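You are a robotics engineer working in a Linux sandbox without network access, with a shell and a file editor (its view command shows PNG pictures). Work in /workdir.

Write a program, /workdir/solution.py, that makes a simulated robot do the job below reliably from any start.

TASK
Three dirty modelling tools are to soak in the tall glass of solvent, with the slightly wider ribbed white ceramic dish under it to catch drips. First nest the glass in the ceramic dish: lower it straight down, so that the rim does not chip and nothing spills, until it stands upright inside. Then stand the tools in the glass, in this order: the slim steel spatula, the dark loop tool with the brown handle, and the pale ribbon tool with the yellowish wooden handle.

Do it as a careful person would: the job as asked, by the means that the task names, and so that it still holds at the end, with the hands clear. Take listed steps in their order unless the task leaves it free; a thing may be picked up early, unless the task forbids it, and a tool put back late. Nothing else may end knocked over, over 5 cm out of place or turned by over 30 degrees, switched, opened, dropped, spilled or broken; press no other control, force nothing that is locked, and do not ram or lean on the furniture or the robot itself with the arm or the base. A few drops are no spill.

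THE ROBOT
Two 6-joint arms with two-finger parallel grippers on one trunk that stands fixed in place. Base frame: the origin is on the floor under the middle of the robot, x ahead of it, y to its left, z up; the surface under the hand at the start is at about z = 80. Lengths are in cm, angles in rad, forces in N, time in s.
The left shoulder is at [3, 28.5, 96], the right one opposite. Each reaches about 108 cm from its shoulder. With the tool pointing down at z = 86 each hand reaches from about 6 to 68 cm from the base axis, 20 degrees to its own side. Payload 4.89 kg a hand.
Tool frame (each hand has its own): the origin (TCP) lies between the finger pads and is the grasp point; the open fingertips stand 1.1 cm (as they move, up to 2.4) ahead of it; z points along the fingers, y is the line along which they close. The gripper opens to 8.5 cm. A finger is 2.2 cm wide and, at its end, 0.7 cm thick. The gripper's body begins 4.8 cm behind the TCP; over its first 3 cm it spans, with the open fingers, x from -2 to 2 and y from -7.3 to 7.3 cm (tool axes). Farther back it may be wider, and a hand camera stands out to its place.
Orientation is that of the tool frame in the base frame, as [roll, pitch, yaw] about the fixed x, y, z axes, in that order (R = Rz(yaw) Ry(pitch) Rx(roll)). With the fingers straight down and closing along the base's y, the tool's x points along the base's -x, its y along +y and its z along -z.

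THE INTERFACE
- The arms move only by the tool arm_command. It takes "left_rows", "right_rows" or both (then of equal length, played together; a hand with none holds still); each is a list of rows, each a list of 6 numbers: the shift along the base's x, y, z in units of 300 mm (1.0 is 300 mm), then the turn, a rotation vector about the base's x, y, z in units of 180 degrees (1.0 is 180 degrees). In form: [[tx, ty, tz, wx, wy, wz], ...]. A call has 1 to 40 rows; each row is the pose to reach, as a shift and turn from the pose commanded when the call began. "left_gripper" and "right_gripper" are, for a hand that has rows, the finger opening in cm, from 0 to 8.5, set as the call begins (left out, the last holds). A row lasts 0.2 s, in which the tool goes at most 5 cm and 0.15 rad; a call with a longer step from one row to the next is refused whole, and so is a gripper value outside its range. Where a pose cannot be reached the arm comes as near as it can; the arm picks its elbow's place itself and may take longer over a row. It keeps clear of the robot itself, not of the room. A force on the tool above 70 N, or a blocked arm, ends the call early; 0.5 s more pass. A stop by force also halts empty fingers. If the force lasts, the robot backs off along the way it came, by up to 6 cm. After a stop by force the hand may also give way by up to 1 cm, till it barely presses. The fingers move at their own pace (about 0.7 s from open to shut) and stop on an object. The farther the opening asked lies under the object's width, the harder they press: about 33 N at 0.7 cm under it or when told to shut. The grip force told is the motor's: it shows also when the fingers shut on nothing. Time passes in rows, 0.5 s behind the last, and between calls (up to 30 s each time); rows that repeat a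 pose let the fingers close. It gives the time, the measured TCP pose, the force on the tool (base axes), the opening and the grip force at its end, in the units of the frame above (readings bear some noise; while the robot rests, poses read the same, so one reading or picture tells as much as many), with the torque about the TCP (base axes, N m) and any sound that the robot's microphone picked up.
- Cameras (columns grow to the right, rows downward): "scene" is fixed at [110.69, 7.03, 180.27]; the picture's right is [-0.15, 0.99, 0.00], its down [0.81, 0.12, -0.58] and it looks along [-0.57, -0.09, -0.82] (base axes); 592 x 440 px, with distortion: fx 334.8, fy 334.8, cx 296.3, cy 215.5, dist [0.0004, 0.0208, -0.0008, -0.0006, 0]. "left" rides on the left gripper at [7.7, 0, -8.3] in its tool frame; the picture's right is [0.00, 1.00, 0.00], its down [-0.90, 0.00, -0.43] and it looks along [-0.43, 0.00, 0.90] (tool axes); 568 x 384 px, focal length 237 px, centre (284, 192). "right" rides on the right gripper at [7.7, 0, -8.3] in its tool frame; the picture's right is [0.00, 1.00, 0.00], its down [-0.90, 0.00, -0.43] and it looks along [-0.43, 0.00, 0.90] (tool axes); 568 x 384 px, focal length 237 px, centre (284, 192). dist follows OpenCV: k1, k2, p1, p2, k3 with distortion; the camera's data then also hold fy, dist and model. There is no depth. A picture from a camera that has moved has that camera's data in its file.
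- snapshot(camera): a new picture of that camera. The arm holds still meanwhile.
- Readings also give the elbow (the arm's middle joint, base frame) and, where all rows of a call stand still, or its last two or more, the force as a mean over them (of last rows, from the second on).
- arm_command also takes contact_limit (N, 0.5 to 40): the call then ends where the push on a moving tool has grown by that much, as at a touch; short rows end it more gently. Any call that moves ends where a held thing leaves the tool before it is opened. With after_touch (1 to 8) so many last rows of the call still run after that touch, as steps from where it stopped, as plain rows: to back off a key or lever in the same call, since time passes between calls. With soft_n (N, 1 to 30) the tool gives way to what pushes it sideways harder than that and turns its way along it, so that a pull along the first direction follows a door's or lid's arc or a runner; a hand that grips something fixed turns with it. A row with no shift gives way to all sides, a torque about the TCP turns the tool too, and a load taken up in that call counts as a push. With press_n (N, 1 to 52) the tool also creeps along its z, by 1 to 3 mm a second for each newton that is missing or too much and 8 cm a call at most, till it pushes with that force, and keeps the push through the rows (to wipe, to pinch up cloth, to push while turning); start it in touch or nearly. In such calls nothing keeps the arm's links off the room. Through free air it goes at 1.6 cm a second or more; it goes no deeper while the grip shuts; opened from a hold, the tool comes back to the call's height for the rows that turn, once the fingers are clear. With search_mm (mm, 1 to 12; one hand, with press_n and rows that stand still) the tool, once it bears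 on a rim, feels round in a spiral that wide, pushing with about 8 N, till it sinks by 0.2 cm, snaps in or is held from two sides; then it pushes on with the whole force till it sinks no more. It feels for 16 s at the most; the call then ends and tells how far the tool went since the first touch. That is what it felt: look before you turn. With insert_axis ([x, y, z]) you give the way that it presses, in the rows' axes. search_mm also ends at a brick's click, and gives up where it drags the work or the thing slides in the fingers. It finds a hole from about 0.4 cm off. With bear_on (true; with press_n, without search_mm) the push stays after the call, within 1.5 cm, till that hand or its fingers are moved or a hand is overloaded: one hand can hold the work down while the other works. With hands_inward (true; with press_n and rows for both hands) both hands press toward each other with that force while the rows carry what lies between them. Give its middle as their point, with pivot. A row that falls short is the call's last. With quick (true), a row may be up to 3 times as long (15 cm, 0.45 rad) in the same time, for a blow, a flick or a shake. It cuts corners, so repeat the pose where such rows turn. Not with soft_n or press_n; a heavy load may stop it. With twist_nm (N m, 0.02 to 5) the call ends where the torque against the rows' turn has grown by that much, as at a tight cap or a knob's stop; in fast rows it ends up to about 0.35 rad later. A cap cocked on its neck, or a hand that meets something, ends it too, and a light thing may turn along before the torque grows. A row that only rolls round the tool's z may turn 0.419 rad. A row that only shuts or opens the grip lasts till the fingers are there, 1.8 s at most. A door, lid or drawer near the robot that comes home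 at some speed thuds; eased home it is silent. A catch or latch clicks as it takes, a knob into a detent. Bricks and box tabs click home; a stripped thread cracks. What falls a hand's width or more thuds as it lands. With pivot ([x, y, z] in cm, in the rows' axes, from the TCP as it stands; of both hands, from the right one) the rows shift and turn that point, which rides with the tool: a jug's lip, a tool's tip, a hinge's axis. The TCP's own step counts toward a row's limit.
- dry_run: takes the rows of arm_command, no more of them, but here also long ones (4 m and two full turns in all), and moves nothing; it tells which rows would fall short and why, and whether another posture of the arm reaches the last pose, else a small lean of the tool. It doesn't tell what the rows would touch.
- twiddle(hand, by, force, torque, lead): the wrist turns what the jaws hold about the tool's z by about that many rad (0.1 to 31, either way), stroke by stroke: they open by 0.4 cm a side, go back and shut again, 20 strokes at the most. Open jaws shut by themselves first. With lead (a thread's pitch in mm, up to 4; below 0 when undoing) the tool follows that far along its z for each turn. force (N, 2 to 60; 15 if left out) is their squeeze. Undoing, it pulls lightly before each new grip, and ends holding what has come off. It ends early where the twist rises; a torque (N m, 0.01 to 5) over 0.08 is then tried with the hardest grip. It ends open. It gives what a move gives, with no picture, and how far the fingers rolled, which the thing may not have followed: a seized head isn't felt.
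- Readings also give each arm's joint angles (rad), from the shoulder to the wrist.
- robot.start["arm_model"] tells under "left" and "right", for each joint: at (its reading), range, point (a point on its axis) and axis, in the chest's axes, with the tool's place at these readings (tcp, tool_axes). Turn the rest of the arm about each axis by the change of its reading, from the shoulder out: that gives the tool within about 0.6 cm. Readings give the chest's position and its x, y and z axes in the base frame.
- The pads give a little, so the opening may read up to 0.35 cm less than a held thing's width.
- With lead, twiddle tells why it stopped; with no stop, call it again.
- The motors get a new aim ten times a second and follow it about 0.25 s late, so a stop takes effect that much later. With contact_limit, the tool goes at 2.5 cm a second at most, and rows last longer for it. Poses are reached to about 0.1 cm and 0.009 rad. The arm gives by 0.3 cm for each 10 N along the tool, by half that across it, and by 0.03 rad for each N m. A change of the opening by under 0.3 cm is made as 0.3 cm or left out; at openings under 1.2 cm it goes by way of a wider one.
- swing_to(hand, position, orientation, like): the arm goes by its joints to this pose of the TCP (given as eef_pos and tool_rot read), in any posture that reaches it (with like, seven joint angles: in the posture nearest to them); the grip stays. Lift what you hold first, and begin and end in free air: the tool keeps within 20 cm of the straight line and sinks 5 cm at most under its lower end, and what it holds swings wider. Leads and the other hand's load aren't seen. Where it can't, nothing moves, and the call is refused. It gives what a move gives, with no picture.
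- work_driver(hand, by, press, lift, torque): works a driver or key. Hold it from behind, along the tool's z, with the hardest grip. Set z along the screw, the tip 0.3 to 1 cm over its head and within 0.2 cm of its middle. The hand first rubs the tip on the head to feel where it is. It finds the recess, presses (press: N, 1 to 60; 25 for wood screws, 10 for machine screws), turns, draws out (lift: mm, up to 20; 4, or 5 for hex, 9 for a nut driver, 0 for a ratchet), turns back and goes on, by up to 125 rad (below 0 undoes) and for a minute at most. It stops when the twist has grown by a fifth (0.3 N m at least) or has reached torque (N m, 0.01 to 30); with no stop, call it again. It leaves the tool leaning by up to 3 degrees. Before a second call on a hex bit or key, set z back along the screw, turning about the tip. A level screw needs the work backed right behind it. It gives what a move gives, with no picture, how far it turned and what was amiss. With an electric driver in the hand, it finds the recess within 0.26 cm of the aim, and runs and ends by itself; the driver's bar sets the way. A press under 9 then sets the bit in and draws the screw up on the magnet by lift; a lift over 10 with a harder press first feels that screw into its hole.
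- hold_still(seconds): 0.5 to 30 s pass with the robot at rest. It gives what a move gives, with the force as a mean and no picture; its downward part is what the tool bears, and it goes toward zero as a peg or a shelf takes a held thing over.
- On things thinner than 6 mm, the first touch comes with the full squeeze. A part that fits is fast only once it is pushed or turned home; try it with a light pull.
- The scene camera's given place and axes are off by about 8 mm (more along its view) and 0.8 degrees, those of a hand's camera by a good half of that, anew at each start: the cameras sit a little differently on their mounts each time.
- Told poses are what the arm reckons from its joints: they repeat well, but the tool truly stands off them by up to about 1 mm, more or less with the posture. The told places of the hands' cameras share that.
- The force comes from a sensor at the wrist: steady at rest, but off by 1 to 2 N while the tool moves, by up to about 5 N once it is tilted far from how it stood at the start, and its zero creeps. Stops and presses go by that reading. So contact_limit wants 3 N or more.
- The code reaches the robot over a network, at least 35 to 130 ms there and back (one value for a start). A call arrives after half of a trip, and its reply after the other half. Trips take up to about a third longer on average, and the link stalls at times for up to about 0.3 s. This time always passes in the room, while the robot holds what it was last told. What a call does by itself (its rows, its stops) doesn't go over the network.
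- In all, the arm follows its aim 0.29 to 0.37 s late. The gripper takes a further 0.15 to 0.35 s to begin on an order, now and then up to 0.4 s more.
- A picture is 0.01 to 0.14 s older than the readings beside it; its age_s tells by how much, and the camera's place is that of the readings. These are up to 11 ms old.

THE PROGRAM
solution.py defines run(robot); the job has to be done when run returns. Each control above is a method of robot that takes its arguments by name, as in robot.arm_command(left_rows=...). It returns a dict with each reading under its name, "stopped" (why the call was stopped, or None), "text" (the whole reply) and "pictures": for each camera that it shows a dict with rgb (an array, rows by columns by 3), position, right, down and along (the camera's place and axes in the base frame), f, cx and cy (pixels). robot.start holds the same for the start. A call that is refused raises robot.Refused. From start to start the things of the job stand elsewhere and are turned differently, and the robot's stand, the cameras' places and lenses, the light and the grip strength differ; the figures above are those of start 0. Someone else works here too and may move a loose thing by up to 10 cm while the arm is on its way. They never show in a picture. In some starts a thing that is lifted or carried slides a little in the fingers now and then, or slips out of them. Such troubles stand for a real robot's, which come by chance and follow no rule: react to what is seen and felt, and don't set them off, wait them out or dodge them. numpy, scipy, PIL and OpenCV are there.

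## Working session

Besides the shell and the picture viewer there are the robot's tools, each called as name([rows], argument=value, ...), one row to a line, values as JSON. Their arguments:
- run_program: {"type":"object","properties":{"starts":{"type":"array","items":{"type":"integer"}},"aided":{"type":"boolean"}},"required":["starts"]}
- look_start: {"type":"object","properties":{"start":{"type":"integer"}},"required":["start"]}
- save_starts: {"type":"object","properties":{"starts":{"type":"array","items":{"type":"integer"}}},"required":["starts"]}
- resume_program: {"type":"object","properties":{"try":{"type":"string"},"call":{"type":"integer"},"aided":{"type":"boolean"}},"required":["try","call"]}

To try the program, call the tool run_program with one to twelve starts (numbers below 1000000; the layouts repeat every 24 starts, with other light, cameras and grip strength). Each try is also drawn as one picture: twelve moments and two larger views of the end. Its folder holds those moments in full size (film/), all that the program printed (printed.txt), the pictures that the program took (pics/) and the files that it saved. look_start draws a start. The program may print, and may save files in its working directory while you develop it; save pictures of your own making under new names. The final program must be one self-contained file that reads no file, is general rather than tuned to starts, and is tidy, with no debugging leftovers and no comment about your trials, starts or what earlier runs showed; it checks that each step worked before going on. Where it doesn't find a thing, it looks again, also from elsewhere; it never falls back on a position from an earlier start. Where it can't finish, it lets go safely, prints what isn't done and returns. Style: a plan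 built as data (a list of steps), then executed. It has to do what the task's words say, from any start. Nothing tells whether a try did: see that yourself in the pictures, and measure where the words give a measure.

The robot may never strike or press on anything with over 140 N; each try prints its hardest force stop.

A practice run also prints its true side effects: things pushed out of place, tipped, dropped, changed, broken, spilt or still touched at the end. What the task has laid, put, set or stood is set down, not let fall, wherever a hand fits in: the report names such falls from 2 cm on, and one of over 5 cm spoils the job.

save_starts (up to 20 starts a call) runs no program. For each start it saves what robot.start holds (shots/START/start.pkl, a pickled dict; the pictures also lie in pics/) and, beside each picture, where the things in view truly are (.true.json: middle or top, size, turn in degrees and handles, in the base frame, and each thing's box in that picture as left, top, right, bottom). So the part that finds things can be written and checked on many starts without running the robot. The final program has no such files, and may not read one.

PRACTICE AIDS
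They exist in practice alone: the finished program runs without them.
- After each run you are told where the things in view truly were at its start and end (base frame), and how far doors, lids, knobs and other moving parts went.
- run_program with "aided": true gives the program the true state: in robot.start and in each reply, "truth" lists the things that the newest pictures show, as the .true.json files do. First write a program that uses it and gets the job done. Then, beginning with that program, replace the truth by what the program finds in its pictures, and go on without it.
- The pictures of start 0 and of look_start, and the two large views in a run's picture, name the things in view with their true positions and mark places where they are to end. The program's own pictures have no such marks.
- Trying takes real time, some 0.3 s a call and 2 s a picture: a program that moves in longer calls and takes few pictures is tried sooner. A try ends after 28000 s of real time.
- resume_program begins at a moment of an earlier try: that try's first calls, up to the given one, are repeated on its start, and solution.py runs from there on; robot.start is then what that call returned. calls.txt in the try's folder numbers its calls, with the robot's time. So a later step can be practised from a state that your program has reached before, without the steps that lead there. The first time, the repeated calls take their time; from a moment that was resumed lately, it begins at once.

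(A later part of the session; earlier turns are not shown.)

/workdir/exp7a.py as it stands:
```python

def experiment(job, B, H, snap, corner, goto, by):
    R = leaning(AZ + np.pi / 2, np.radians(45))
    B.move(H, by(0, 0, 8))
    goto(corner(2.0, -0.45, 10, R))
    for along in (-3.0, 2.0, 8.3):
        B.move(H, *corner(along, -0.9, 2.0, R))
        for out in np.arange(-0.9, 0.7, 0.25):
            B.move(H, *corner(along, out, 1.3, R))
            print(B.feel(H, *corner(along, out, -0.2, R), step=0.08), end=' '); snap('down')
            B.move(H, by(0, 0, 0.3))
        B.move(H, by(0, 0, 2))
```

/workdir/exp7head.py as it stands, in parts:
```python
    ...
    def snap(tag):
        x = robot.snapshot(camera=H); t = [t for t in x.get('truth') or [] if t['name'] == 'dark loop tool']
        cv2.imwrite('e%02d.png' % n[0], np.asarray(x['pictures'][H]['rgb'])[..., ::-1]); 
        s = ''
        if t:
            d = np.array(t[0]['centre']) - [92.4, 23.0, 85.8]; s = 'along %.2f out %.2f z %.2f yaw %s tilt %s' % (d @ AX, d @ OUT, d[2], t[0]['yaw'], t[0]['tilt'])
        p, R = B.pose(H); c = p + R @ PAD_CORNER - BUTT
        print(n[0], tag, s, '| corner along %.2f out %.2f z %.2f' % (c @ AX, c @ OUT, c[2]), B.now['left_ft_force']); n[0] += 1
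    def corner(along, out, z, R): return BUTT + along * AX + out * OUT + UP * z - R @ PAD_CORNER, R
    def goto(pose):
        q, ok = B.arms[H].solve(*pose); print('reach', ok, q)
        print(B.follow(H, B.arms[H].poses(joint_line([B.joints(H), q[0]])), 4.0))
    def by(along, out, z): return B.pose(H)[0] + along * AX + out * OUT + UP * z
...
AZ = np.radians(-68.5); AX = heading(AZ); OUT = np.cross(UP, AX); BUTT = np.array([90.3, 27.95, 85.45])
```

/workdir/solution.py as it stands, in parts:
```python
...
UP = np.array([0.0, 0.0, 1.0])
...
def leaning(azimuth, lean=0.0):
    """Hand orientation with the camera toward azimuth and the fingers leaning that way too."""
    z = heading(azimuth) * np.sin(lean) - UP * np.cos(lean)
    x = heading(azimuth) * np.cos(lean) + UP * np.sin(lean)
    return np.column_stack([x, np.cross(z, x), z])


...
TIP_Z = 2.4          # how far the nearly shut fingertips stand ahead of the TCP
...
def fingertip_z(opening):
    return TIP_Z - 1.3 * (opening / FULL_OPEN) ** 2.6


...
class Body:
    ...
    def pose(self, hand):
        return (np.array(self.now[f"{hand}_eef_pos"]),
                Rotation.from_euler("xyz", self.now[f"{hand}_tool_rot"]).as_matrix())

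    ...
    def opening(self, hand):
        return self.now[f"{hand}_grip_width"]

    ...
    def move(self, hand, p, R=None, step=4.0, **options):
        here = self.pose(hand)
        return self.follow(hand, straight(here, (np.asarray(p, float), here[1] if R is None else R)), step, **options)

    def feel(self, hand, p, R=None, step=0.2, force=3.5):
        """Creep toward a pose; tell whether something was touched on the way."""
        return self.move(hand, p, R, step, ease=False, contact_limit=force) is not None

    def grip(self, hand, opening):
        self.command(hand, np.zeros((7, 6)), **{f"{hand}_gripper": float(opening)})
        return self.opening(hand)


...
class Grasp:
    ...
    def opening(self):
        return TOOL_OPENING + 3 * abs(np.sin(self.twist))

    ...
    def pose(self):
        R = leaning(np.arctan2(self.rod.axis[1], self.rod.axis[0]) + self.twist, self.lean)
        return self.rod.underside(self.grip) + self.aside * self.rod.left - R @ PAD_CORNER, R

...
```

resume_program(try="036_start1019", call=268, aided=true)

```text
start 1019: the program crashed; ended at 663 s after 6 calls; force stops 0; side effects: bamboo board is still touched; picture: runs/039_start1019/film.png
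truly, at the start (base frame, cm): tall glass middle [26.8, -8.7, 87.5], turned 108.0 degrees; spirit dish middle [44.3, -10.1, 82.3], turned -74.0 degrees; steel spatula middle [59.5, -3.8, 85.8], turned -95.0 degrees; dark loop tool middle [92.4, 19.8, 86.8], turned -69.0 degrees; pale ribbon tool middle [93.6, 11.0, 86.4], turned -43.0 degrees
truly, at the end (base frame, cm): tall glass middle [44.3, -10.2, 88.3], turned 109.0 degrees; spirit dish middle [44.3, -10.1, 82.3], turned -74.0 degrees; steel spatula middle [44.7, -8.4, 90.1], turned 77.0 degrees; dark loop tool middle [92.4, 23.0, 85.8], turned -68.0 degrees; pale ribbon tool middle [93.7, 10.9, 86.4], turned -44.0 degrees; bamboo board middle [73.9, 20.3, 86.0], turned -69.0 degrees; pliers arm middle [67.8, 26.9, 87.1], turned to 0.0 degrees (shut 0.0, open 32.0); long-nosed pliers middle [64.5, 26.0, 87.0], turned -122.0 degrees; plywood turntable middle [83.7, 4.9, 84.6], turned to -0.6 degrees (shut 0.0, open 360.0); clay strip middle [85.4, 4.1, 87.8]; clay dog model middle [79.6, 5.8, 97.8], turned -68.0 degrees; clay lump middle [72.1, 58.1, 81.5]; clay twist middle [73.4, -2.7, 87.2]; clay pellet middle [58.7, 53.3, 81.2]; brown wooden board middle [86.4, -9.4, 86.4], turned -68.0 degrees; purple clay shaper middle [63.9, -3.4, 85.8], turned -107.0 degrees
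truly, parts that move: pliers arm turns from 0 (shut) to 32 (open) degrees: 0 at the start, 0 to 0 on the way, 0 at the end; plywood turntable turns from 0 (shut) to 360 (open) degrees: -0.6 at the start, -0.6 to -0.6 on the way, -0.6 at the end; calipers leg turns from -10 (shut) to 70 (open) degrees: 0 at the start, 0 to 0 on the way, 0 at the end
reach [ True] [[ 0.13  0.73  1.34  2.8   1.92 -2.77]]
None
Traceback (most recent call last):
  File "solution.py", line 2215, in run
    experiment(job, B, H, snap, corner, goto, by)
    ~~~~~~~~~~^^^^^^^^^^^^^^^^^^^^^^^^^^^^^^^^^^^
  File "solution.py", line 2226, in experiment
    print(B.feel(H, *corner(along, out, -0.2, R), step=0.08), end=' '); snap('down')
    ~~~~~^^^^^^^^^^^^^^^^^^^^^^^^^^^^^^^^^^^^^^^^^^^^^^^^^^^^^^^^^^^^^
TypeError: print() got an unexpected keyword argument 'end'
```

```bash
cd /workdir && sed -i "s/print(B.feel(H, \*corner(along, out, -0.2, R), step=0.08), end=' '); snap('down')/snap(B.feel(H, *corner(along, out, -0.2, R), step=0.08))/" exp7a.py && cat src/*.py devwrap.py exp7head.py exp7a.py > solution.py
```

```text
(no output)
```

resume_program(try="036_start1019", call=268, aided=true)

```text
start 1019: the program ran to its end; ended at 810 s after 93 calls; force stops 0; side effects: none; picture: runs/040_start1019/film.png
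truly, at the start (base frame, cm): tall glass middle [26.8, -8.7, 87.5], turned 108.0 degrees; spirit dish middle [44.3, -10.1, 82.3], turned -74.0 degrees; steel spatula middle [59.5, -3.8, 85.8], turned -95.0 degrees; dark loop tool middle [92.4, 19.8, 86.8], turned -69.0 degrees; pale ribbon tool middle [93.6, 11.0, 86.4], turned -43.0 degrees
truly, at the end (base frame, cm): tall glass middle [44.3, -10.2, 88.3], turned 109.0 degrees; spirit dish middle [44.3, -10.1, 82.3], turned -74.0 degrees; steel spatula middle [44.7, -8.4, 90.1], turned 77.0 degrees; dark loop tool middle [91.5, 23.2, 85.8], turned -65.0 degrees; pale ribbon tool middle [93.4, 11.3, 86.4], turned -41.0 degrees; clay strip middle [85.5, 4.2, 87.8]; plywood turntable middle [83.7, 4.9, 84.6], turned to 1.9 degrees (shut 0.0, open 360.0); clay dog model middle [79.5, 5.6, 97.8], turned -65.0 degrees; bamboo board middle [73.2, 19.8, 86.0], turned -67.0 degrees; brown wooden board middle [87.0, -9.3, 86.4], turned -66.0 degrees; clay twist middle [73.6, -3.1, 87.1]; muscle chart middle [85.4, -11.9, 87.4], its own corners [[68.6, -6.5, 87.4], [76.0, -26.8, 87.4], [102.2, -17.2, 87.2], [94.8, 3.0, 87.4]], 100% lying open; size list middle [85.2, -12.0, 87.3], its own corners [[68.4, -6.6, 87.4], [75.8, -26.9, 87.3], [102.0, -17.3, 87.1], [94.6, 3.0, 87.3]], 100% lying open; purple clay shaper middle [64.3, -4.2, 85.8], turned -105.0 degrees; clay nugget middle [66.7, -11.1, 86.0]; calipers leg middle [50.0, -47.0, 80.4], turned to 0.0 degrees (shut -10.0, open 70.0)
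truly, parts that move: pliers arm turns from 0 (shut) to 32 (open) degrees: 0 at the start, 0 to 0 on the way, 0 at the end; plywood turntable turns from 0 (shut) to 360 (open) degrees: -0.6 at the start, -0.6 to 1.9 on the way, 1.9 at the end; calipers leg turns from -10 (shut) to 70 (open) degrees: 0 at the start, 0 to 0 on the way, 0 at the end
reach [ True] [[ 0.13  0.73  1.34  2.8   1.92 -2.77]]
None
0 True along 0.00 out 0.00 z 0.00 yaw -68.0 tilt 179 | corner along -3.05 out -0.88 z 1.06 [0.4, 2.9, 1.4]
1 True along 0.00 out 0.00 z 0.00 yaw -68.0 tilt 179 | corner along -3.01 out -0.66 z 1.05 [0.1, 3.0, 2.1]
2 True along -0.17 out -0.15 z 0.00 yaw -68.0 tilt 179 | corner along -3.01 out -0.41 z 0.83 [0.0, 2.9, 0.2]
3 True along -0.20 out -0.24 z 0.00 yaw -67.0 tilt 179 | corner along -2.99 out -0.13 z 0.46 [0.4, 3.4, 0.8]
4 True along -0.20 out -0.24 z 0.00 yaw -67.0 tilt 179 | corner along -3.01 out 0.13 z 0.06 [0.2, 3.2, 1.9]
5 True along -0.24 out -0.34 z 0.00 yaw -67.0 tilt 179 | corner along -2.97 out 0.31 z 0.07 [0.6, 3.4, 1.2]
6 True along -0.24 out -0.34 z 0.00 yaw -67.0 tilt 179 | corner along -2.96 out 0.56 z 0.06 [0.4, 3.0, 1.0]
7 True along -0.24 out -0.34 z 0.00 yaw -67.0 tilt 179 | corner along 1.93 out -0.93 z 1.04 [0.4, 3.8, 1.5]
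8 True along -0.33 out -0.30 z 0.00 yaw -67.0 tilt 179 | corner along 2.01 out -0.59 z 0.70 [0.2, 3.1, 1.7]
9 True along -0.33 out -0.30 z 0.00 yaw -66.0 tilt 179 | corner along 2.02 out -0.47 z 0.74 [0.6, 3.0, 1.2]
10 True along -0.33 out -0.30 z 0.00 yaw -67.0 tilt 179 | corner along 1.96 out -0.15 z 0.75 [-0.1, 3.1, 1.3]
11 True along -0.37 out -0.39 z 0.00 yaw -66.0 tilt 179 | corner along 2.00 out 0.13 z 0.49 [0.2, 2.7, 1.3]
12 True along -0.44 out -0.58 z 0.00 yaw -65.0 tilt 179 | corner along 1.99 out 0.34 z 0.07 [0.1, 3.0, 0.9]
13 True along -0.44 out -0.58 z 0.00 yaw -65.0 tilt 179 | corner along 2.01 out 0.57 z 0.04 [0.4, 2.8, 1.8]
14 True along -0.44 out -0.58 z 0.00 yaw -65.0 tilt 179 | corner along 8.27 out -0.87 z 0.98 [1.1, 3.5, 0.7]
15 True along -0.44 out -0.58 z 0.00 yaw -65.0 tilt 179 | corner along 8.30 out -0.65 z 0.69 [0.5, 3.2, 1.1]
16 True along -0.48 out -0.67 z 0.00 yaw -65.0 tilt 179 | corner along 8.32 out -0.38 z 0.42 [1.1, 3.5, 1.0]
17 True along -0.57 out -0.63 z 0.10 yaw -65.0 tilt 170 | corner along 8.26 out -0.20 z 0.36 [0.1, 2.4, 1.1]
18 True along -0.52 out -0.76 z 0.10 yaw -65.0 tilt 168 | corner along 8.29 out 0.12 z 0.06 [1.0, 3.3, 1.1]
19 True along -0.52 out -0.76 z 0.00 yaw -65.0 tilt 179 | corner along 8.30 out 0.35 z 0.06 [0.6, 3.2, 1.0]
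20 True along -0.52 out -0.76 z 0.00 yaw -65.0 tilt 179 | corner along 8.30 out 0.62 z 0.06 [0.5, 3.2, 1.2]
```

```bash
cd /workdir && cat > exp7a.py <<'EOF'

def experiment(job, B, H, snap, corner, goto, by):
    R = leaning(AZ + np.pi / 2, np.radians(45))
    B.move(H, by(0, 0, 8))
    goto(corner(2.0, -0.45, 10, R))
    B.move(H, *corner(2.0, -0.27, 2.0, R))
    snap(B.feel(H, *corner(2.0, -0.27, 0.1, R), step=0.08))
    for k in range(6):
        snap(B.feel(H, by(0, 0.4, 0), step=0.1))
    B.move(H, by(0, 0, 2)); snap('up')
EOF
cat src/*.py devwrap.py exp7head.py exp7a.py > solution.py
```

```text
(no output)
```

resume_program(try="036_start1019", call=268, aided=true)

```text
start 1019: the program ran to its end; ended at 676 s after 20 calls; force stops 0; side effects: none; picture: runs/041_start1019/film.png
truly, at the start (base frame, cm): tall glass middle [26.8, -8.7, 87.5], turned 108.0 degrees; spirit dish middle [44.3, -10.1, 82.3], turned -74.0 degrees; steel spatula middle [59.5, -3.8, 85.8], turned -95.0 degrees; dark loop tool middle [92.4, 19.8, 86.8], turned -69.0 degrees; pale ribbon tool middle [93.6, 11.0, 86.4], turned -43.0 degrees
truly, at the end (base frame, cm): tall glass middle [44.3, -10.2, 88.3], turned 109.0 degrees; spirit dish middle [44.3, -10.1, 82.3], turned -74.0 degrees; steel spatula middle [44.7, -8.4, 90.1], turned 77.0 degrees; dark loop tool middle [92.4, 23.0, 85.8], turned -68.0 degrees; pale ribbon tool middle [93.6, 11.0, 86.4], turned -44.0 degrees; bamboo board middle [73.9, 20.3, 86.0], turned -69.0 degrees; clay strip middle [85.4, 4.1, 87.8]; plywood turntable middle [83.7, 4.9, 84.6], turned to -0.5 degrees (shut 0.0, open 360.0); clay dog model middle [79.6, 5.8, 97.8], turned -67.0 degrees; pliers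 arm middle [67.7, 26.9, 87.1], turned to 0.0 degrees (shut 0.0, open 32.0); clay twist middle [73.5, -2.7, 87.2]; brown wooden board middle [86.4, -9.4, 86.4], turned -68.0 degrees; clay lump middle [72.1, 58.1, 81.5]; muscle chart middle [84.7, -11.9, 87.4], its own corners [[68.2, -5.9, 87.4], [74.7, -26.5, 87.4], [101.3, -18.0, 87.2], [94.7, 2.6, 87.4]], 100% lying open; size list middle [84.5, -12.0, 87.3], its own corners [[68.0, -6.0, 87.4], [74.5, -26.5, 87.3], [101.1, -18.0, 87.1], [94.5, 2.5, 87.3]], 100% lying open; purple clay shaper middle [63.9, -3.4, 85.8], turned -107.0 degrees
truly, parts that move: pliers arm turns from 0 (shut) to 32 (open) degrees: 0 at the start, 0 to 0 on the way, 0 at the end; plywood turntable turns from 0 (shut) to 360 (open) degrees: -0.6 at the start, -0.6 to -0.5 on the way, -0.5 at the end; calipers leg turns from -10 (shut) to 70 (open) degrees: 0 at the start, 0 to 0 on the way, 0 at the end
reach [ True] [[ 0.13  0.73  1.34  2.8   1.92 -2.77]]
None
0 True along 0.00 out 0.00 z 0.00 yaw -68.0 tilt 179 | corner along 1.96 out -0.28 z 0.74 [0.9, 3.7, 1.6]
1 False along 0.00 out 0.00 z 0.00 yaw -68.0 tilt 179 | corner along 1.97 out 0.11 z 0.79 [-0.2, 3.1, 0.9]
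2 False along 0.00 out 0.00 z 0.00 yaw -68.0 tilt 179 | corner along 1.96 out 0.49 z 0.82 [0.1, 3.6, 0.7]
3 False along 0.00 out 0.00 z 0.00 yaw -68.0 tilt 179 | corner along 1.95 out 0.89 z 0.80 [0.2, 2.7, 0.1]
4 False along 0.00 out 0.00 z 0.00 yaw -68.0 tilt 179 | corner along 1.95 out 1.31 z 0.81 [-0.2, 3.2, 0.8]
5 False along 0.00 out 0.00 z 0.00 yaw -68.0 tilt 179 | corner along 1.95 out 1.69 z 0.80 [-0.1, 3.0, 0.6]
6 False along 0.00 out 0.00 z 0.00 yaw -68.0 tilt 179 | corner along 1.92 out 2.11 z 0.80 [0.0, 2.9, 0.2]
7 up along 0.00 out 0.00 z 0.00 yaw -68.0 tilt 179 | corner along 1.94 out 2.12 z 2.77 [0.1, 3.0, 0.7]
```

```bash
cd /workdir && cat > exp7a.py <<'EOF'

def experiment(job, B, H, snap, corner, goto, by):
    R = leaning(AZ, np.radians(66))
    B.move(H, *corner(-1.3, 0.3, 2.0, R))
    snap(B.feel(H, *corner(-1.3, 0.3, -0.2, R), step=0.08))
    B.move(H, by(0, 0, 0.08))
    snap(B.feel(H, by(1.5, 0, 0), step=0.3))
    for k in range(8):
        snap(B.feel(H, by(0.8, 0.25, 0), step=0.3))
    B.move(H, by(0, 0, 2)); snap('up')
EOF
cat src/*.py devwrap.py exp7head.py exp7a.py > solution.py
```

```text
(no output)
```

resume_program(try="036_start1019", call=268, aided=true)

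```text
start 1019: the program ran to its end; ended at 669 s after 24 calls; force stops 0; side effects: none; picture: runs/042_start1019/film.png
truly, at the start (base frame, cm): tall glass middle [26.8, -8.7, 87.5], turned 108.0 degrees; spirit dish middle [44.3, -10.1, 82.3], turned -74.0 degrees; steel spatula middle [59.5, -3.8, 85.8], turned -95.0 degrees; dark loop tool middle [92.4, 19.8, 86.8], turned -69.0 degrees; pale ribbon tool middle [93.6, 11.0, 86.4], turned -43.0 degrees
truly, at the end (base frame, cm): tall glass middle [44.3, -10.2, 88.3], turned 109.0 degrees; spirit dish middle [44.3, -10.1, 82.3], turned -74.0 degrees; steel spatula middle [44.7, -8.4, 90.1], turned 77.0 degrees; dark loop tool middle [93.4, 20.6, 85.8], turned -68.0 degrees; pale ribbon tool middle [93.7, 10.9, 86.4], turned -44.0 degrees; bamboo board middle [73.9, 20.3, 86.0], turned -69.0 degrees; clay strip middle [85.4, 4.1, 87.8]; plywood turntable middle [83.7, 4.9, 84.6], turned to -0.7 degrees (shut 0.0, open 360.0); clay dog model middle [79.6, 5.8, 97.8], turned -68.0 degrees; pliers arm middle [67.8, 26.9, 87.1], turned to 0.0 degrees (shut 0.0, open 32.0); long-nosed pliers middle [64.5, 26.0, 87.1], turned -122.0 degrees; clay crumb middle [77.2, -2.6, 87.5], turned 8.0 degrees; clay twist middle [73.4, -2.7, 87.2]; brown wooden board middle [86.3, -9.4, 86.4], turned -68.0 degrees; muscle chart middle [84.7, -11.9, 87.4], its own corners [[68.2, -5.9, 87.4], [74.7, -26.5, 87.4], [101.3, -18.0, 87.2], [94.7, 2.6, 87.4]], 100% lying open; size list middle [84.5, -12.0, 87.3], its own corners [[68.0, -6.0, 87.4], [74.5, -26.5, 87.3], [101.1, -18.0, 87.1], [94.5, 2.5, 87.3]], 100% lying open
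truly, parts that move: pliers arm turns from 0 (shut) to 32 (open) degrees: 0 at the start, 0 to 0 on the way, 0 at the end; plywood turntable turns from 0 (shut) to 360 (open) degrees: -0.6 at the start, -0.7 to -0.6 on the way, -0.7 at the end; calipers leg turns from -10 (shut) to 70 (open) degrees: 0 at the start, 0 to 0 on the way, 0 at the end
0 True along 0.00 out 0.00 z 0.00 yaw -68.0 tilt 179 | corner along -1.30 out 0.27 z 0.50 [2.3, 1.0, 0.2]
1 False along 0.45 out 0.04 z 0.00 yaw -68.0 tilt 179 | corner along 0.20 out 0.35 z 0.53 [2.2, 0.7, -0.9]
2 False along 1.34 out 0.12 z 0.00 yaw -68.0 tilt 179 | corner along 0.99 out 0.58 z 0.54 [2.5, 0.8, -1.5]
3 False along 2.10 out 0.14 z 0.00 yaw -69.0 tilt 179 | corner along 1.77 out 0.85 z 0.57 [2.2, 1.0, -1.1]
4 False along 2.60 out 0.05 z 0.00 yaw -68.0 tilt 179 | corner along 2.61 out 1.07 z 0.60 [2.3, 1.0, -0.6]
5 False along 2.60 out 0.05 z 0.00 yaw -68.0 tilt 179 | corner along 3.37 out 1.30 z 0.61 [2.3, 1.0, -0.8]
6 False along 2.60 out 0.05 z 0.00 yaw -68.0 tilt 179 | corner along 4.20 out 1.62 z 0.56 [2.3, 0.7, -0.6]
7 False along 2.60 out 0.05 z 0.00 yaw -68.0 tilt 179 | corner along 5.02 out 1.80 z 0.55 [2.7, 1.0, -0.8]
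8 False along 2.60 out 0.05 z 0.00 yaw -68.0 tilt 179 | corner along 5.83 out 2.08 z 0.58 [2.3, 0.9, -1.2]
9 False along 2.60 out 0.05 z 0.00 yaw -68.0 tilt 179 | corner along 6.61 out 2.35 z 0.57 [2.6, 0.9, -0.4]
10 up along 2.60 out 0.05 z 0.00 yaw -68.0 tilt 179 | corner along 6.59 out 2.35 z 2.53 [2.3, 0.5, -1.3]
```

```bash
cd /workdir && cat > exp7a.py <<'EOF'

def experiment(job, B, H, snap, corner, goto, by):
    R = leaning(AZ, np.radians(66))
    B.move(H, *corner(-1.3, 0.25, 2.0, R))
    snap(B.feel(H, *corner(-1.3, 0.25, -0.2, R), step=0.08))
    B.move(H, by(0, 0, 0.08))
    snap(B.feel(H, by(1.2, 0, 0), step=0.3))
    snap(B.move(H, by(4, 2.0, -0.3), step=2.5, ease=False))
    B.move(H, by(0, 0, 2)); snap('up')
EOF
cat src/*.py devwrap.py exp7head.py exp7a.py > solution.py
```

```text
(no output)
```

resume_program(try="036_start1019", call=268, aided=true)

```text
start 1019: the program ran to its end; ended at 658 s after 10 calls; force stops 0; side effects: none; picture: runs/043_start1019/film.png
truly, at the start (base frame, cm): tall glass middle [26.8, -8.7, 87.5], turned 108.0 degrees; spirit dish middle [44.3, -10.1, 82.3], turned -74.0 degrees; steel spatula middle [59.5, -3.8, 85.8], turned -95.0 degrees; dark loop tool middle [92.4, 19.8, 86.8], turned -69.0 degrees; pale ribbon tool middle [93.6, 11.0, 86.4], turned -43.0 degrees
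truly, at the end (base frame, cm): tall glass middle [44.3, -10.2, 88.3], turned 109.0 degrees; spirit dish middle [44.3, -10.1, 82.3], turned -74.0 degrees; steel spatula middle [44.7, -8.4, 90.1], turned 77.0 degrees; dark loop tool middle [93.9, 20.8, 85.8], turned -72.0 degrees; pale ribbon tool middle [94.2, 9.4, 86.4], turned -41.0 degrees; bamboo board middle [74.6, 19.9, 86.0], turned -75.0 degrees; pliers arm middle [69.2, 27.1, 87.1], turned to 0.0 degrees (shut 0.0, open 32.0); clay crumb middle [77.3, 8.7, 86.6], turned -32.0 degrees; plywood turntable middle [83.7, 4.9, 84.6], turned to -3.3 degrees (shut 0.0, open 360.0); clay strip middle [85.3, 2.9, 87.8]; clay dog model middle [79.7, 5.2, 97.8], turned -74.0 degrees; long-nosed pliers middle [65.8, 26.6, 87.1], turned -128.0 degrees; clay crumb middle [76.8, -2.6, 87.5], turned 14.0 degrees; clay twist middle [72.7, -2.6, 87.2]; brown wooden board middle [85.6, -10.0, 86.4], turned -72.0 degrees; clay lump middle [72.1, 58.1, 81.5]
truly, parts that move: pliers arm turns from 0 (shut) to 32 (open) degrees: 0 at the start, 0 to 0 on the way, 0 at the end; plywood turntable turns from 0 (shut) to 360 (open) degrees: -0.6 at the start, -3.4 to -0.6 on the way, -3.3 at the end; calipers leg turns from -10 (shut) to 70 (open) degrees: 0 at the start, 0 to 0 on the way, 0 at the end
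0 True along 0.00 out 0.00 z 0.00 yaw -68.0 tilt 179 | corner along -1.30 out 0.24 z 0.51 [1.8, 0.4, 0.3]
1 False along 0.22 out 0.02 z 0.00 yaw -68.0 tilt 179 | corner along -0.10 out 0.25 z 0.57 [2.7, 0.5, -0.7]
2 None along 2.60 out 0.59 z 0.00 yaw -72.0 tilt 179 | corner along 3.71 out 2.26 z 0.40 [3.1, 4.6, 4.7]
3 up along 2.60 out 0.59 z 0.00 yaw -72.0 tilt 179 | corner along 3.93 out 2.27 z 2.24 [2.6, 0.8, -1.2]
```

```bash
cd /workdir && cat > exp7a.py <<'EOF'

def experiment(job, B, H, snap, corner, goto, by):
    R = leaning(AZ + np.pi / 2, np.radians(55))
    B.move(H, by(0, 0, 8))
    goto(corner(2.0, 0.1, 10, R))
    B.move(H, *corner(2.0, 0.1, 2.0, R))
    snap(B.feel(H, *corner(2.0, 0.1, 0.1, R), step=0.08))
    for k in range(7):
        snap(B.move(H, by(0, 0.35, -0.12), step=0.12, ease=False))
    B.move(H, by(0, 0, 2)); snap('up')
EOF
cat src/*.py devwrap.py exp7head.py exp7a.py > solution.py
```

```text
(no output)
```

resume_program(try="036_start1019", call=268, aided=true)

```text
start 1019: the program ran to its end; ended at 677 s after 22 calls; force stops 0; side effects: none; picture: runs/044_start1019/film.png
truly, at the start (base frame, cm): tall glass middle [26.8, -8.7, 87.5], turned 108.0 degrees; spirit dish middle [44.3, -10.1, 82.3], turned -74.0 degrees; steel spatula middle [59.5, -3.8, 85.8], turned -95.0 degrees; dark loop tool middle [92.4, 19.8, 86.8], turned -69.0 degrees; pale ribbon tool middle [93.6, 11.0, 86.4], turned -43.0 degrees
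truly, at the end (base frame, cm): tall glass middle [44.3, -10.2, 88.3], turned 109.0 degrees; spirit dish middle [44.3, -10.1, 82.3], turned -74.0 degrees; steel spatula middle [44.7, -8.4, 90.1], turned 77.0 degrees; dark loop tool middle [92.6, 22.9, 85.8], turned -68.0 degrees; pale ribbon tool middle [93.7, 10.8, 86.4], turned -45.0 degrees; bamboo board middle [74.1, 20.4, 86.0], turned -70.0 degrees; clay strip middle [85.4, 4.1, 87.8]; plywood turntable middle [83.7, 4.9, 84.6], turned to -1.2 degrees (shut 0.0, open 360.0); pliers arm middle [68.0, 27.0, 87.1], turned to 0.2 degrees (shut 0.0, open 32.0); clay dog model middle [79.6, 5.8, 97.8], turned -68.0 degrees; clay twist middle [73.4, -2.6, 87.2]; brown wooden board middle [86.2, -9.4, 86.4], turned -69.0 degrees; clay lump middle [72.1, 58.1, 81.5]; muscle chart middle [84.6, -12.0, 87.4], its own corners [[68.1, -5.8, 87.4], [74.5, -26.4, 87.4], [101.1, -18.1, 87.2], [94.7, 2.5, 87.4]], 100% lying open; size list middle [84.4, -12.0, 87.3], its own corners [[67.9, -5.8, 87.4], [74.3, -26.5, 87.3], [100.9, -18.2, 87.1], [94.5, 2.4, 87.3]], 100% lying open; purple clay shaper middle [63.8, -3.2, 85.8], turned -108.0 degrees
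truly, parts that move: pliers arm turns from 0 (shut) to 32 (open) degrees: 0 at the start, 0 to 0.2 on the way, 0.2 at the end; plywood turntable turns from 0 (shut) to 360 (open) degrees: -0.6 at the start, -1.2 to -0.5 on the way, -1.2 at the end; calipers leg turns from -10 (shut) to 70 (open) degrees: 0 at the start, 0 to 0 on the way, 0 at the end
reach [ True] [[ 0.15  0.78  1.4   3.07  2.   -2.82]]
None
0 True along 0.00 out 0.00 z 0.00 yaw -68.0 tilt 179 | corner along 2.04 out 0.12 z 0.79 [0.6, 3.2, 2.4]
1 None along 0.04 out 0.09 z 0.00 yaw -68.0 tilt 161 | corner along 2.03 out 0.42 z 0.74 [0.6, 3.2, 3.6]
2 None along 0.00 out 0.00 z 0.00 yaw -68.0 tilt 179 | corner along 1.97 out 0.82 z 0.54 [0.7, 3.5, 1.5]
3 None along 0.00 out 0.00 z 0.00 yaw -68.0 tilt 179 | corner along 1.98 out 1.12 z 0.44 [0.5, 3.1, 0.4]
4 None along 0.00 out 0.00 z 0.00 yaw -68.0 tilt 179 | corner along 1.97 out 1.52 z 0.32 [0.8, 3.6, 0.8]
5 None along 0.00 out 0.00 z 0.00 yaw -68.0 tilt 179 | corner along 1.99 out 1.85 z 0.20 [0.1, 3.9, 0.9]
6 None along 0.00 out 0.00 z 0.00 yaw -68.0 tilt 179 | corner along 2.00 out 2.23 z 0.05 [0.2, 3.0, 1.7]
7 None along 0.17 out 0.15 z 0.00 yaw -68.0 tilt 179 | corner along 2.08 out 2.45 z 0.05 [-0.5, 1.9, 3.3]
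8 up along 0.17 out 0.15 z 0.00 yaw -68.0 tilt 179 | corner along 1.94 out 2.55 z 1.91 [0.3, 3.2, 0.7]
```

```bash
cd /workdir && cat > exp7a.py <<'EOF'

def experiment(job, B, H, snap, corner, goto, by):
    R = leaning(AZ + np.pi / 2, np.radians(40))
    B.move(H, by(0, 0, 8))
    B.grip(H, 8.5)
    goto(corner(3.3, 0.1, 10, R))
    d = R[:, 2] * (fingertip_z(8.5) - TIP_Z) * -1
    p, _ = corner(3.3, 0.1, 2.0, R)
    B.move(H, p + d); snap('over')
    snap(B.feel(H, p + d - UP * 2, step=0.08))
    B.move(H, by(0, 0, 0.1))
    for w in (7.9, 7.4):
        B.move(H, B.pose(H)[0] - R[:, 2] * (fingertip_z(w) - fingertip_z(B.opening(H)))); snap(B.grip(H, w))
    B.move(H, B.pose(H)[0] - R[:, 2] * 0.1)
    snap(B.grip(H, 6.2))
    B.move(H, by(0, 0.3, 0.3)); snap('lift')
    B.move(H, by(0, 3, 0), step=0.6); snap('out')
    B.move(H, by(0, 0, -0.2))
    B.grip(H, 8.5)
    B.move(H, by(0, 0, 2)); snap('up')
EOF
cat src/*.py devwrap.py exp7head.py exp7a.py > solution.py
```

```text
(no output)
```

resume_program(try="036_start1019", call=268, aided=true)

```text
start 1019: the program ran to its end; ended at 692 s after 26 calls; force stops 0; side effects: none; picture: runs/045_start1019/film.png
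truly, at the start (base frame, cm): tall glass middle [26.8, -8.7, 87.5], turned 108.0 degrees; spirit dish middle [44.3, -10.1, 82.3], turned -74.0 degrees; steel spatula middle [59.5, -3.8, 85.8], turned -95.0 degrees; dark loop tool middle [92.4, 19.8, 86.8], turned -69.0 degrees; pale ribbon tool middle [93.6, 11.0, 86.4], turned -43.0 degrees
truly, at the end (base frame, cm): tall glass middle [44.3, -10.2, 88.3], turned 109.0 degrees; spirit dish middle [44.3, -10.1, 82.3], turned -74.0 degrees; steel spatula middle [44.7, -8.4, 90.1], turned 77.0 degrees; dark loop tool middle [92.6, 22.7, 85.8], turned -66.0 degrees; pale ribbon tool middle [93.7, 10.8, 86.4], turned -44.0 degrees; bamboo board middle [74.0, 20.4, 86.0], turned -70.0 degrees; clay strip middle [85.4, 4.1, 87.8]; plywood turntable middle [83.7, 4.9, 84.6], turned to -1.1 degrees (shut 0.0, open 360.0); clay dog model middle [79.6, 5.8, 97.8], turned -68.0 degrees; pliers arm middle [68.0, 27.0, 87.1], turned to 0.0 degrees (shut 0.0, open 32.0); clay twist middle [73.4, -2.7, 87.2]; brown wooden board middle [86.2, -9.4, 86.4], turned -68.0 degrees; muscle chart middle [84.6, -12.0, 87.4], its own corners [[68.1, -5.8, 87.4], [74.5, -26.4, 87.4], [101.1, -18.1, 87.2], [94.7, 2.5, 87.4]], 100% lying open; size list middle [84.4, -12.0, 87.3], its own corners [[67.9, -5.9, 87.4], [74.3, -26.5, 87.3], [100.9, -18.2, 87.1], [94.5, 2.5, 87.3]], 100% lying open; clay lump middle [72.1, 58.1, 81.5]; calipers leg middle [50.0, -47.0, 80.4], turned to 0.0 degrees (shut -10.0, open 70.0)
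truly, parts that move: pliers arm turns from 0 (shut) to 32 (open) degrees: 0 at the start, 0 to 0 on the way, 0 at the end; plywood turntable turns from 0 (shut) to 360 (open) degrees: -0.6 at the start, -1.1 to -0.6 on the way, -1.1 at the end; calipers leg turns from -10 (shut) to 70 (open) degrees: 0 at the start, 0 to 0 on the way, 0 at the end
reach [ True] [[ 0.13  0.76  1.24  2.63  1.89 -2.74]]
None
0 over along 0.00 out 0.00 z 0.00 yaw -68.0 tilt 179 | corner along 3.26 out 0.91 z 0.97 [-0.1, 2.9, 0.2]
1 True along 0.00 out 0.00 z 0.10 yaw -68.0 tilt 171 | corner along 3.28 out 0.98 z -0.53 [0.6, 2.6, 1.6]
2 7.92 along 0.00 out 0.00 z 0.00 yaw -66.0 tilt 179 | corner along 3.30 out 0.83 z -0.30 [0.2, 3.3, 1.1]
3 7.44 along 0.00 out 0.00 z 0.00 yaw -66.0 tilt 179 | corner along 3.30 out 0.69 z -0.13 [0.4, 2.9, 0.2]
4 6.28 along 0.35 out 0.08 z 0.00 yaw -67.0 tilt 179 | corner along 3.34 out 0.63 z 0.21 [0.1, 2.6, 3.9]
5 lift along 0.35 out 0.08 z 0.00 yaw -66.0 tilt 179 | corner along 3.26 out 0.95 z 0.23 [-0.2, 2.7, 0.2]
6 out along 0.35 out 0.08 z 0.00 yaw -66.0 tilt 179 | corner along 3.29 out 3.92 z 0.21 [0.1, 2.0, 0.3]
7 up along 0.35 out 0.08 z 0.00 yaw -66.0 tilt 179 | corner along 3.32 out 3.91 z 2.06 [0.2, 2.7, 0.1]
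```

```bash
cd /workdir && ls && wc -l src/*.py && diff -r src src_ctx9_before | head -500
```

```text
D.pkl
OV.pkl
__pycache__
collect.py
dev.py
devwrap.py
e1.py
e2.py
e3.py
e4.py
ed.py
exp0.py
exp1.py
exp2.py
exp3.py
exp4.py
exp5.py
exp6.py
exp7a.py
exp7head.py
inglass.pkl
kin.py
lib.py
log.txt
m1.py
memlog.txt
mk.sh
mkcloud.py
mont.py
mounts.pkl
o0.txt
o1.txt
o12.txt
o13.txt
o2.txt
pics
prof.py
runs
shots
solution.py
src
src_ctx3
src_ctx4
src_ctx5
src_ctx6
src_ctx7
src_ctx8
src_ctx8b
src_ctx9_before
start0
t1.py
t10.py
t11.py
t12.py
t13.py
t14.py
t15.py
t16.py
t17.py
t18.py
t19.py
t2.py
t20.py
t21.py
t22.py
t23.py
t24.py
t25.py
t26.py
t27.py
t28.py
t29.py
t3.py
t30.py
t31.py
t32.py
t33.py
t34.py
t35.py
t36.py
t37.py
t38.py
t39.py
t4.py
t40.py
t41.py
t42.py
t43.py
t44.py
t45.py
t5.py
t50.py
t51.py
t52.py
t6.py
t7.py
t8.py
t9.py
tab.py
unused.py
v
    75 src/a_head.py
   197 src/b_arm.py
   137 src/c_cam.py
    81 src/d_ring.py
   142 src/e_map.py
   391 src/f_tool.py
   497 src/g_plan.py
   592 src/h_job.py
  2112 total
diff -r src/f_tool.py src_ctx9_before/f_tool.py
151,154d150
<     def left(self):
<         return np.cross(UP, self.axis)
< 
<     @property
158,160d153
<     def underside(self, distance):
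<         return self.at(distance) - UP * self.tool.parts[0].radius
< 
355c348
<         found = fit_rod(pictures, start, start.left, 4.0, (0.25, 0.15, 0.2, 0.025, 0.035))
---
>         found = fit_rod(pictures, start, np.cross(UP, start.axis), 4.0, (0.25, 0.15, 0.2, 0.025, 0.035))
diff -r src/g_plan.py src_ctx9_before/g_plan.py
49,57d48
<     @property
<     def nested(self):
<         return np.linalg.norm((self.rims[GLASS] - self.rims[DISH])[:2]) < DISH.radius
< 
<     def settle_glass(self, spot):
<         """Note that the glass stands here, on the table or on the dish's floor."""
<         self.rims[GLASS] = np.r_[spot[:2], TABLE_Z + GLASS.height]
<         self.rims[GLASS][2] += DISH.floor * self.nested
< 
193,196d183
<     def foot(self, p):
<         """How far the glass's foot is over the table while the hand holds it at p."""
<         return p[2] - TABLE_Z - self.height
< 
262,263d248
< LEDGE = 0.5               # ground that is this much higher keeps a finger from reaching a tool
< PUSHES = ((1.3, 66, 0), (1.7, 55, 0), (2.8, 0, 0), (0.7, 0, 180))     # how far behind a tool's end, lean, twist
277d261
<     aside: float = 0.0    # how far the hand is to the tool's left
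292c276
<         return self.rod.underside(self.grip) + self.aside * self.rod.left - R @ PAD_CORNER, R
---
>         return self.rod.at(self.grip) - UP * self.rod.tool.parts[0].radius - R @ PAD_CORNER, R
378,391d361
< 
< 
< def plan_push(room, rod, parked):
<     """If a ledge leaves a finger no room beside a tool: where shut fingers start to push it out by its end."""
<     for end in (rod, rod.reversed())[:1 + rod.tool.two_ended]:
<         spots = end.underside(rod.tool.grips[0] + np.arange(-1, 2))
<         left, right = ((room.bench.height(spots + side * 2.5 * end.left) - spots[:, 2]).mean() for side in (1, -1))
<         if max(left, right) > LEDGE > min(left, right):
<             aside = np.copysign(room.random.uniform(0.35, 0.55), right - left)
<             for (setback, lean, twist), hand in itertools.product(PUSHES, HANDS):
<                 push = Grasp(hand, end, -setback, np.radians(lean), np.radians(twist), aside)
<                 if push.fits(room, parked):
<                     return push
<     return None
diff -r src/h_job.py src_ctx9_before/h_job.py
206a207
>         rims = self.room.rims
209d209
<         self.room.settle_glass(self.room.rims[GLASS])
211c211
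<         if not self.room.nested:
---
>         if np.linalg.norm((rims[GLASS] - rims[DISH])[:2]) > DISH.radius - GLASS.radius:
273,275c273
<         pictures = [self.look(watcher)]
<         self.glass_slide(plan, pictures)
<         if self.sight(DISH, pictures) and np.linalg.norm(rims[DISH] - dish) > 0.7:
---
>         if self.sight(DISH, [self.look(watcher)]) and np.linalg.norm(rims[DISH] - dish) > 0.7:
283a282
>             plan.height += slid
291c290
<         """How far the held glass has slid down in the fingers; the plan is set right by that."""
---
>         """How far the held glass has slid down in the fingers."""
295,296c294
<         score, slid = max((fit_rim(pictures, GLASS, rim - UP * slid)[1], slid)
<                           for slid in np.arange(-0.35, GLASS.height + 1.5 - plan.height, 0.25))
---
>         score, slid = max((fit_rim(pictures, GLASS, rim - UP * slid)[1], slid) for slid in np.arange(-0.35, 5, 0.25))
299d296
<         plan.height += slid
302,312d298
<     def lower_glass(self, plan):
<         """Lower the held glass straight down until it touches. An early touch may mean that it has slid."""
<         hand = plan.hand
<         for _ in range(2):
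<             if self.holds(hand, GLASS_WIDTHS):
<                 self.body.feel(hand, *plan.at(*self.body.pose(hand), -0.5), step=0.2)
<             if plan.foot(self.body.pose(hand)[0]) < DISH.floor + 0.6:
<                 return
<             with contextlib.suppress(Failed):
<                 self.glass_slide(plan, [self.look(other(hand))])
< 
314c300
<         """Set the glass down, in the dish or else beside it; let go and draw the hand back."""
---
>         """Lower the glass straight down, into the dish or else beside it; let go and draw the hand back."""
316,322c302,311
<         if centred or plan.foot(self.body.pose(hand)[0]) < DISH.height:
<             self.lower_glass(plan)
<         here = self.body.pose(hand)
<         if self.holds(hand, GLASS_WIDTHS) and plan.foot(here[0]) > DISH.height - 0.5:
<             way = [here, plan.at(*here, OVER_DISH), plan.beside(rims[GLASS], rims[DISH], OVER_DISH)]
<             self.body.follow(hand, through(way), 1.0)
<             self.lower_glass(plan)
---
>         p, R = self.body.pose(hand)
>         foot = p[2] - TABLE_Z - plan.height
>         places = [(p, R)] * bool(centred or foot < DISH.height) + [plan.beside(rims[GLASS], rims[DISH], foot)]
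>         for place in places:
>             if self.body.opening(hand) < GLASS_WIDTHS[0]:
>                 break
>             self.body.follow(hand, through([self.body.pose(hand), (p, R), place]), 1.0)
>             self.body.feel(hand, *plan.at(*place, -0.5), step=0.2)
>             if self.body.pose(hand)[0][2] - TABLE_Z - plan.height < DISH.height - 0.5:
>                 break
325,326c314,316
<         self.room.settle_glass(p)
<         self.body.move(hand, *plan.clear_of(p, R, plan.foot(p)), step=1.0)
---
>         in_dish = np.linalg.norm((p - rims[DISH])[:2]) < DISH.radius
>         rims[GLASS] = np.r_[p[:2], TABLE_Z + GLASS.height + DISH.floor * in_dish]
>         self.body.move(hand, *plan.clear_of(p, R, p[2] - TABLE_Z - plan.height), step=1.0)
346c336
<         tool = guess.tool
---
>         tool, side = guess.tool, np.cross(UP, guess.axis)
348c338
<         pictures = self.look_round(points, (21, 26, 32), (guess.left, -guess.axis, -guess.left))
---
>         pictures = self.look_round(points, (21, 26, 32), (side, -guess.axis, -side))
359c349
<         before = fit_rod(showing, rod, rod.left, 4.0, (0, 0.1, 0, 0, 0)).score if showing else rod.score
---
>         before = fit_rod(showing, rod, np.cross(UP, rod.axis), 4.0, (0, 0.1, 0, 0, 0)).score if showing else rod.score
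395,399c385
<         rod = self.find_tool(tool)
<         if self.just_missed(rod) and (push := plan_push(self.room, rod, self.parked)):
<             self.push_out(push)
<             rod = self.find_tool(tool)
<         self.bring(plan_grasp(self.room, rod, self.parked, self.missed))
---
>         self.bring(plan_grasp(self.room, self.find_tool(tool), self.parked, self.missed))
406,408d391
<     def just_missed(self, rod):
<         return any(np.linalg.norm(p - rod.middle) < rod.tool.length / 2 + 2 for p, _ in self.missed[-1:])
< 
446c429,433
<                 grasp = self.touch_down(grasp, seen, swings)
---
>                 if self.body.feel(hand, *grasp.approach[1], step=0.45):
>                     raise Failed(f"the hand met something on its way to the {tool.name}")
>                 grasp = self.aim(grasp, seen, swings)
>                 self.body.feel(hand, *grasp.approach[2], step=0.45)
>                 self.body.feel(hand, grasp.pose[0] - UP * 1.2, step=0.12)
462,486d448
<     def push_out(self, push):
<         """Push a tool slantwise by its end with shut fingers, so that it swings out into the open."""
<         hand, seen = push.hand, push.rod.score
<         self.park(other(hand))
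<         self.go_to_pose(hand, push.approach[0])
<         self.body.grip(hand, 0.0)
<         try:
<             push = self.touch_down(self.aim(push, seen), seen)
<             ahead, away = unit(push.rod.axis * [1, 1, 0]), unit(push.aside * push.rod.left)
<             self.body.move(hand, self.body.pose(hand)[0] + UP * 0.15)
<             for stroke in 1.6 * ahead, 4.0 * ahead + 2.2 * away:
<                 self.body.feel(hand, self.body.pose(hand)[0] + stroke, step=0.3)
<         finally:
<             self.body.follow(hand, through([self.body.pose(hand), *push.approach[1::-1]]), 1.5)
< 
<     def touch_down(self, grasp, seen, swings=(0,)):
<         """Bring the fingertips down to the ground by the tool; give the grasp as last set right on the way."""
<         hand = grasp.hand
<         if self.body.feel(hand, *grasp.approach[1], step=0.45):
<             raise Failed(f"the hand met something on its way to the {grasp.rod.tool.name}")
<         grasp = self.aim(grasp, seen, swings)
<         self.body.feel(hand, *grasp.approach[2], step=0.45)
<         self.body.feel(hand, grasp.pose[0] - UP * 1.2, step=0.12)
<         return grasp
< 
489c451
<         pictures, side = [self.look(grasp.hand)], grasp.rod.left
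---
>         pictures, side = [self.look(grasp.hand)], np.cross(UP, grasp.rod.axis)
```

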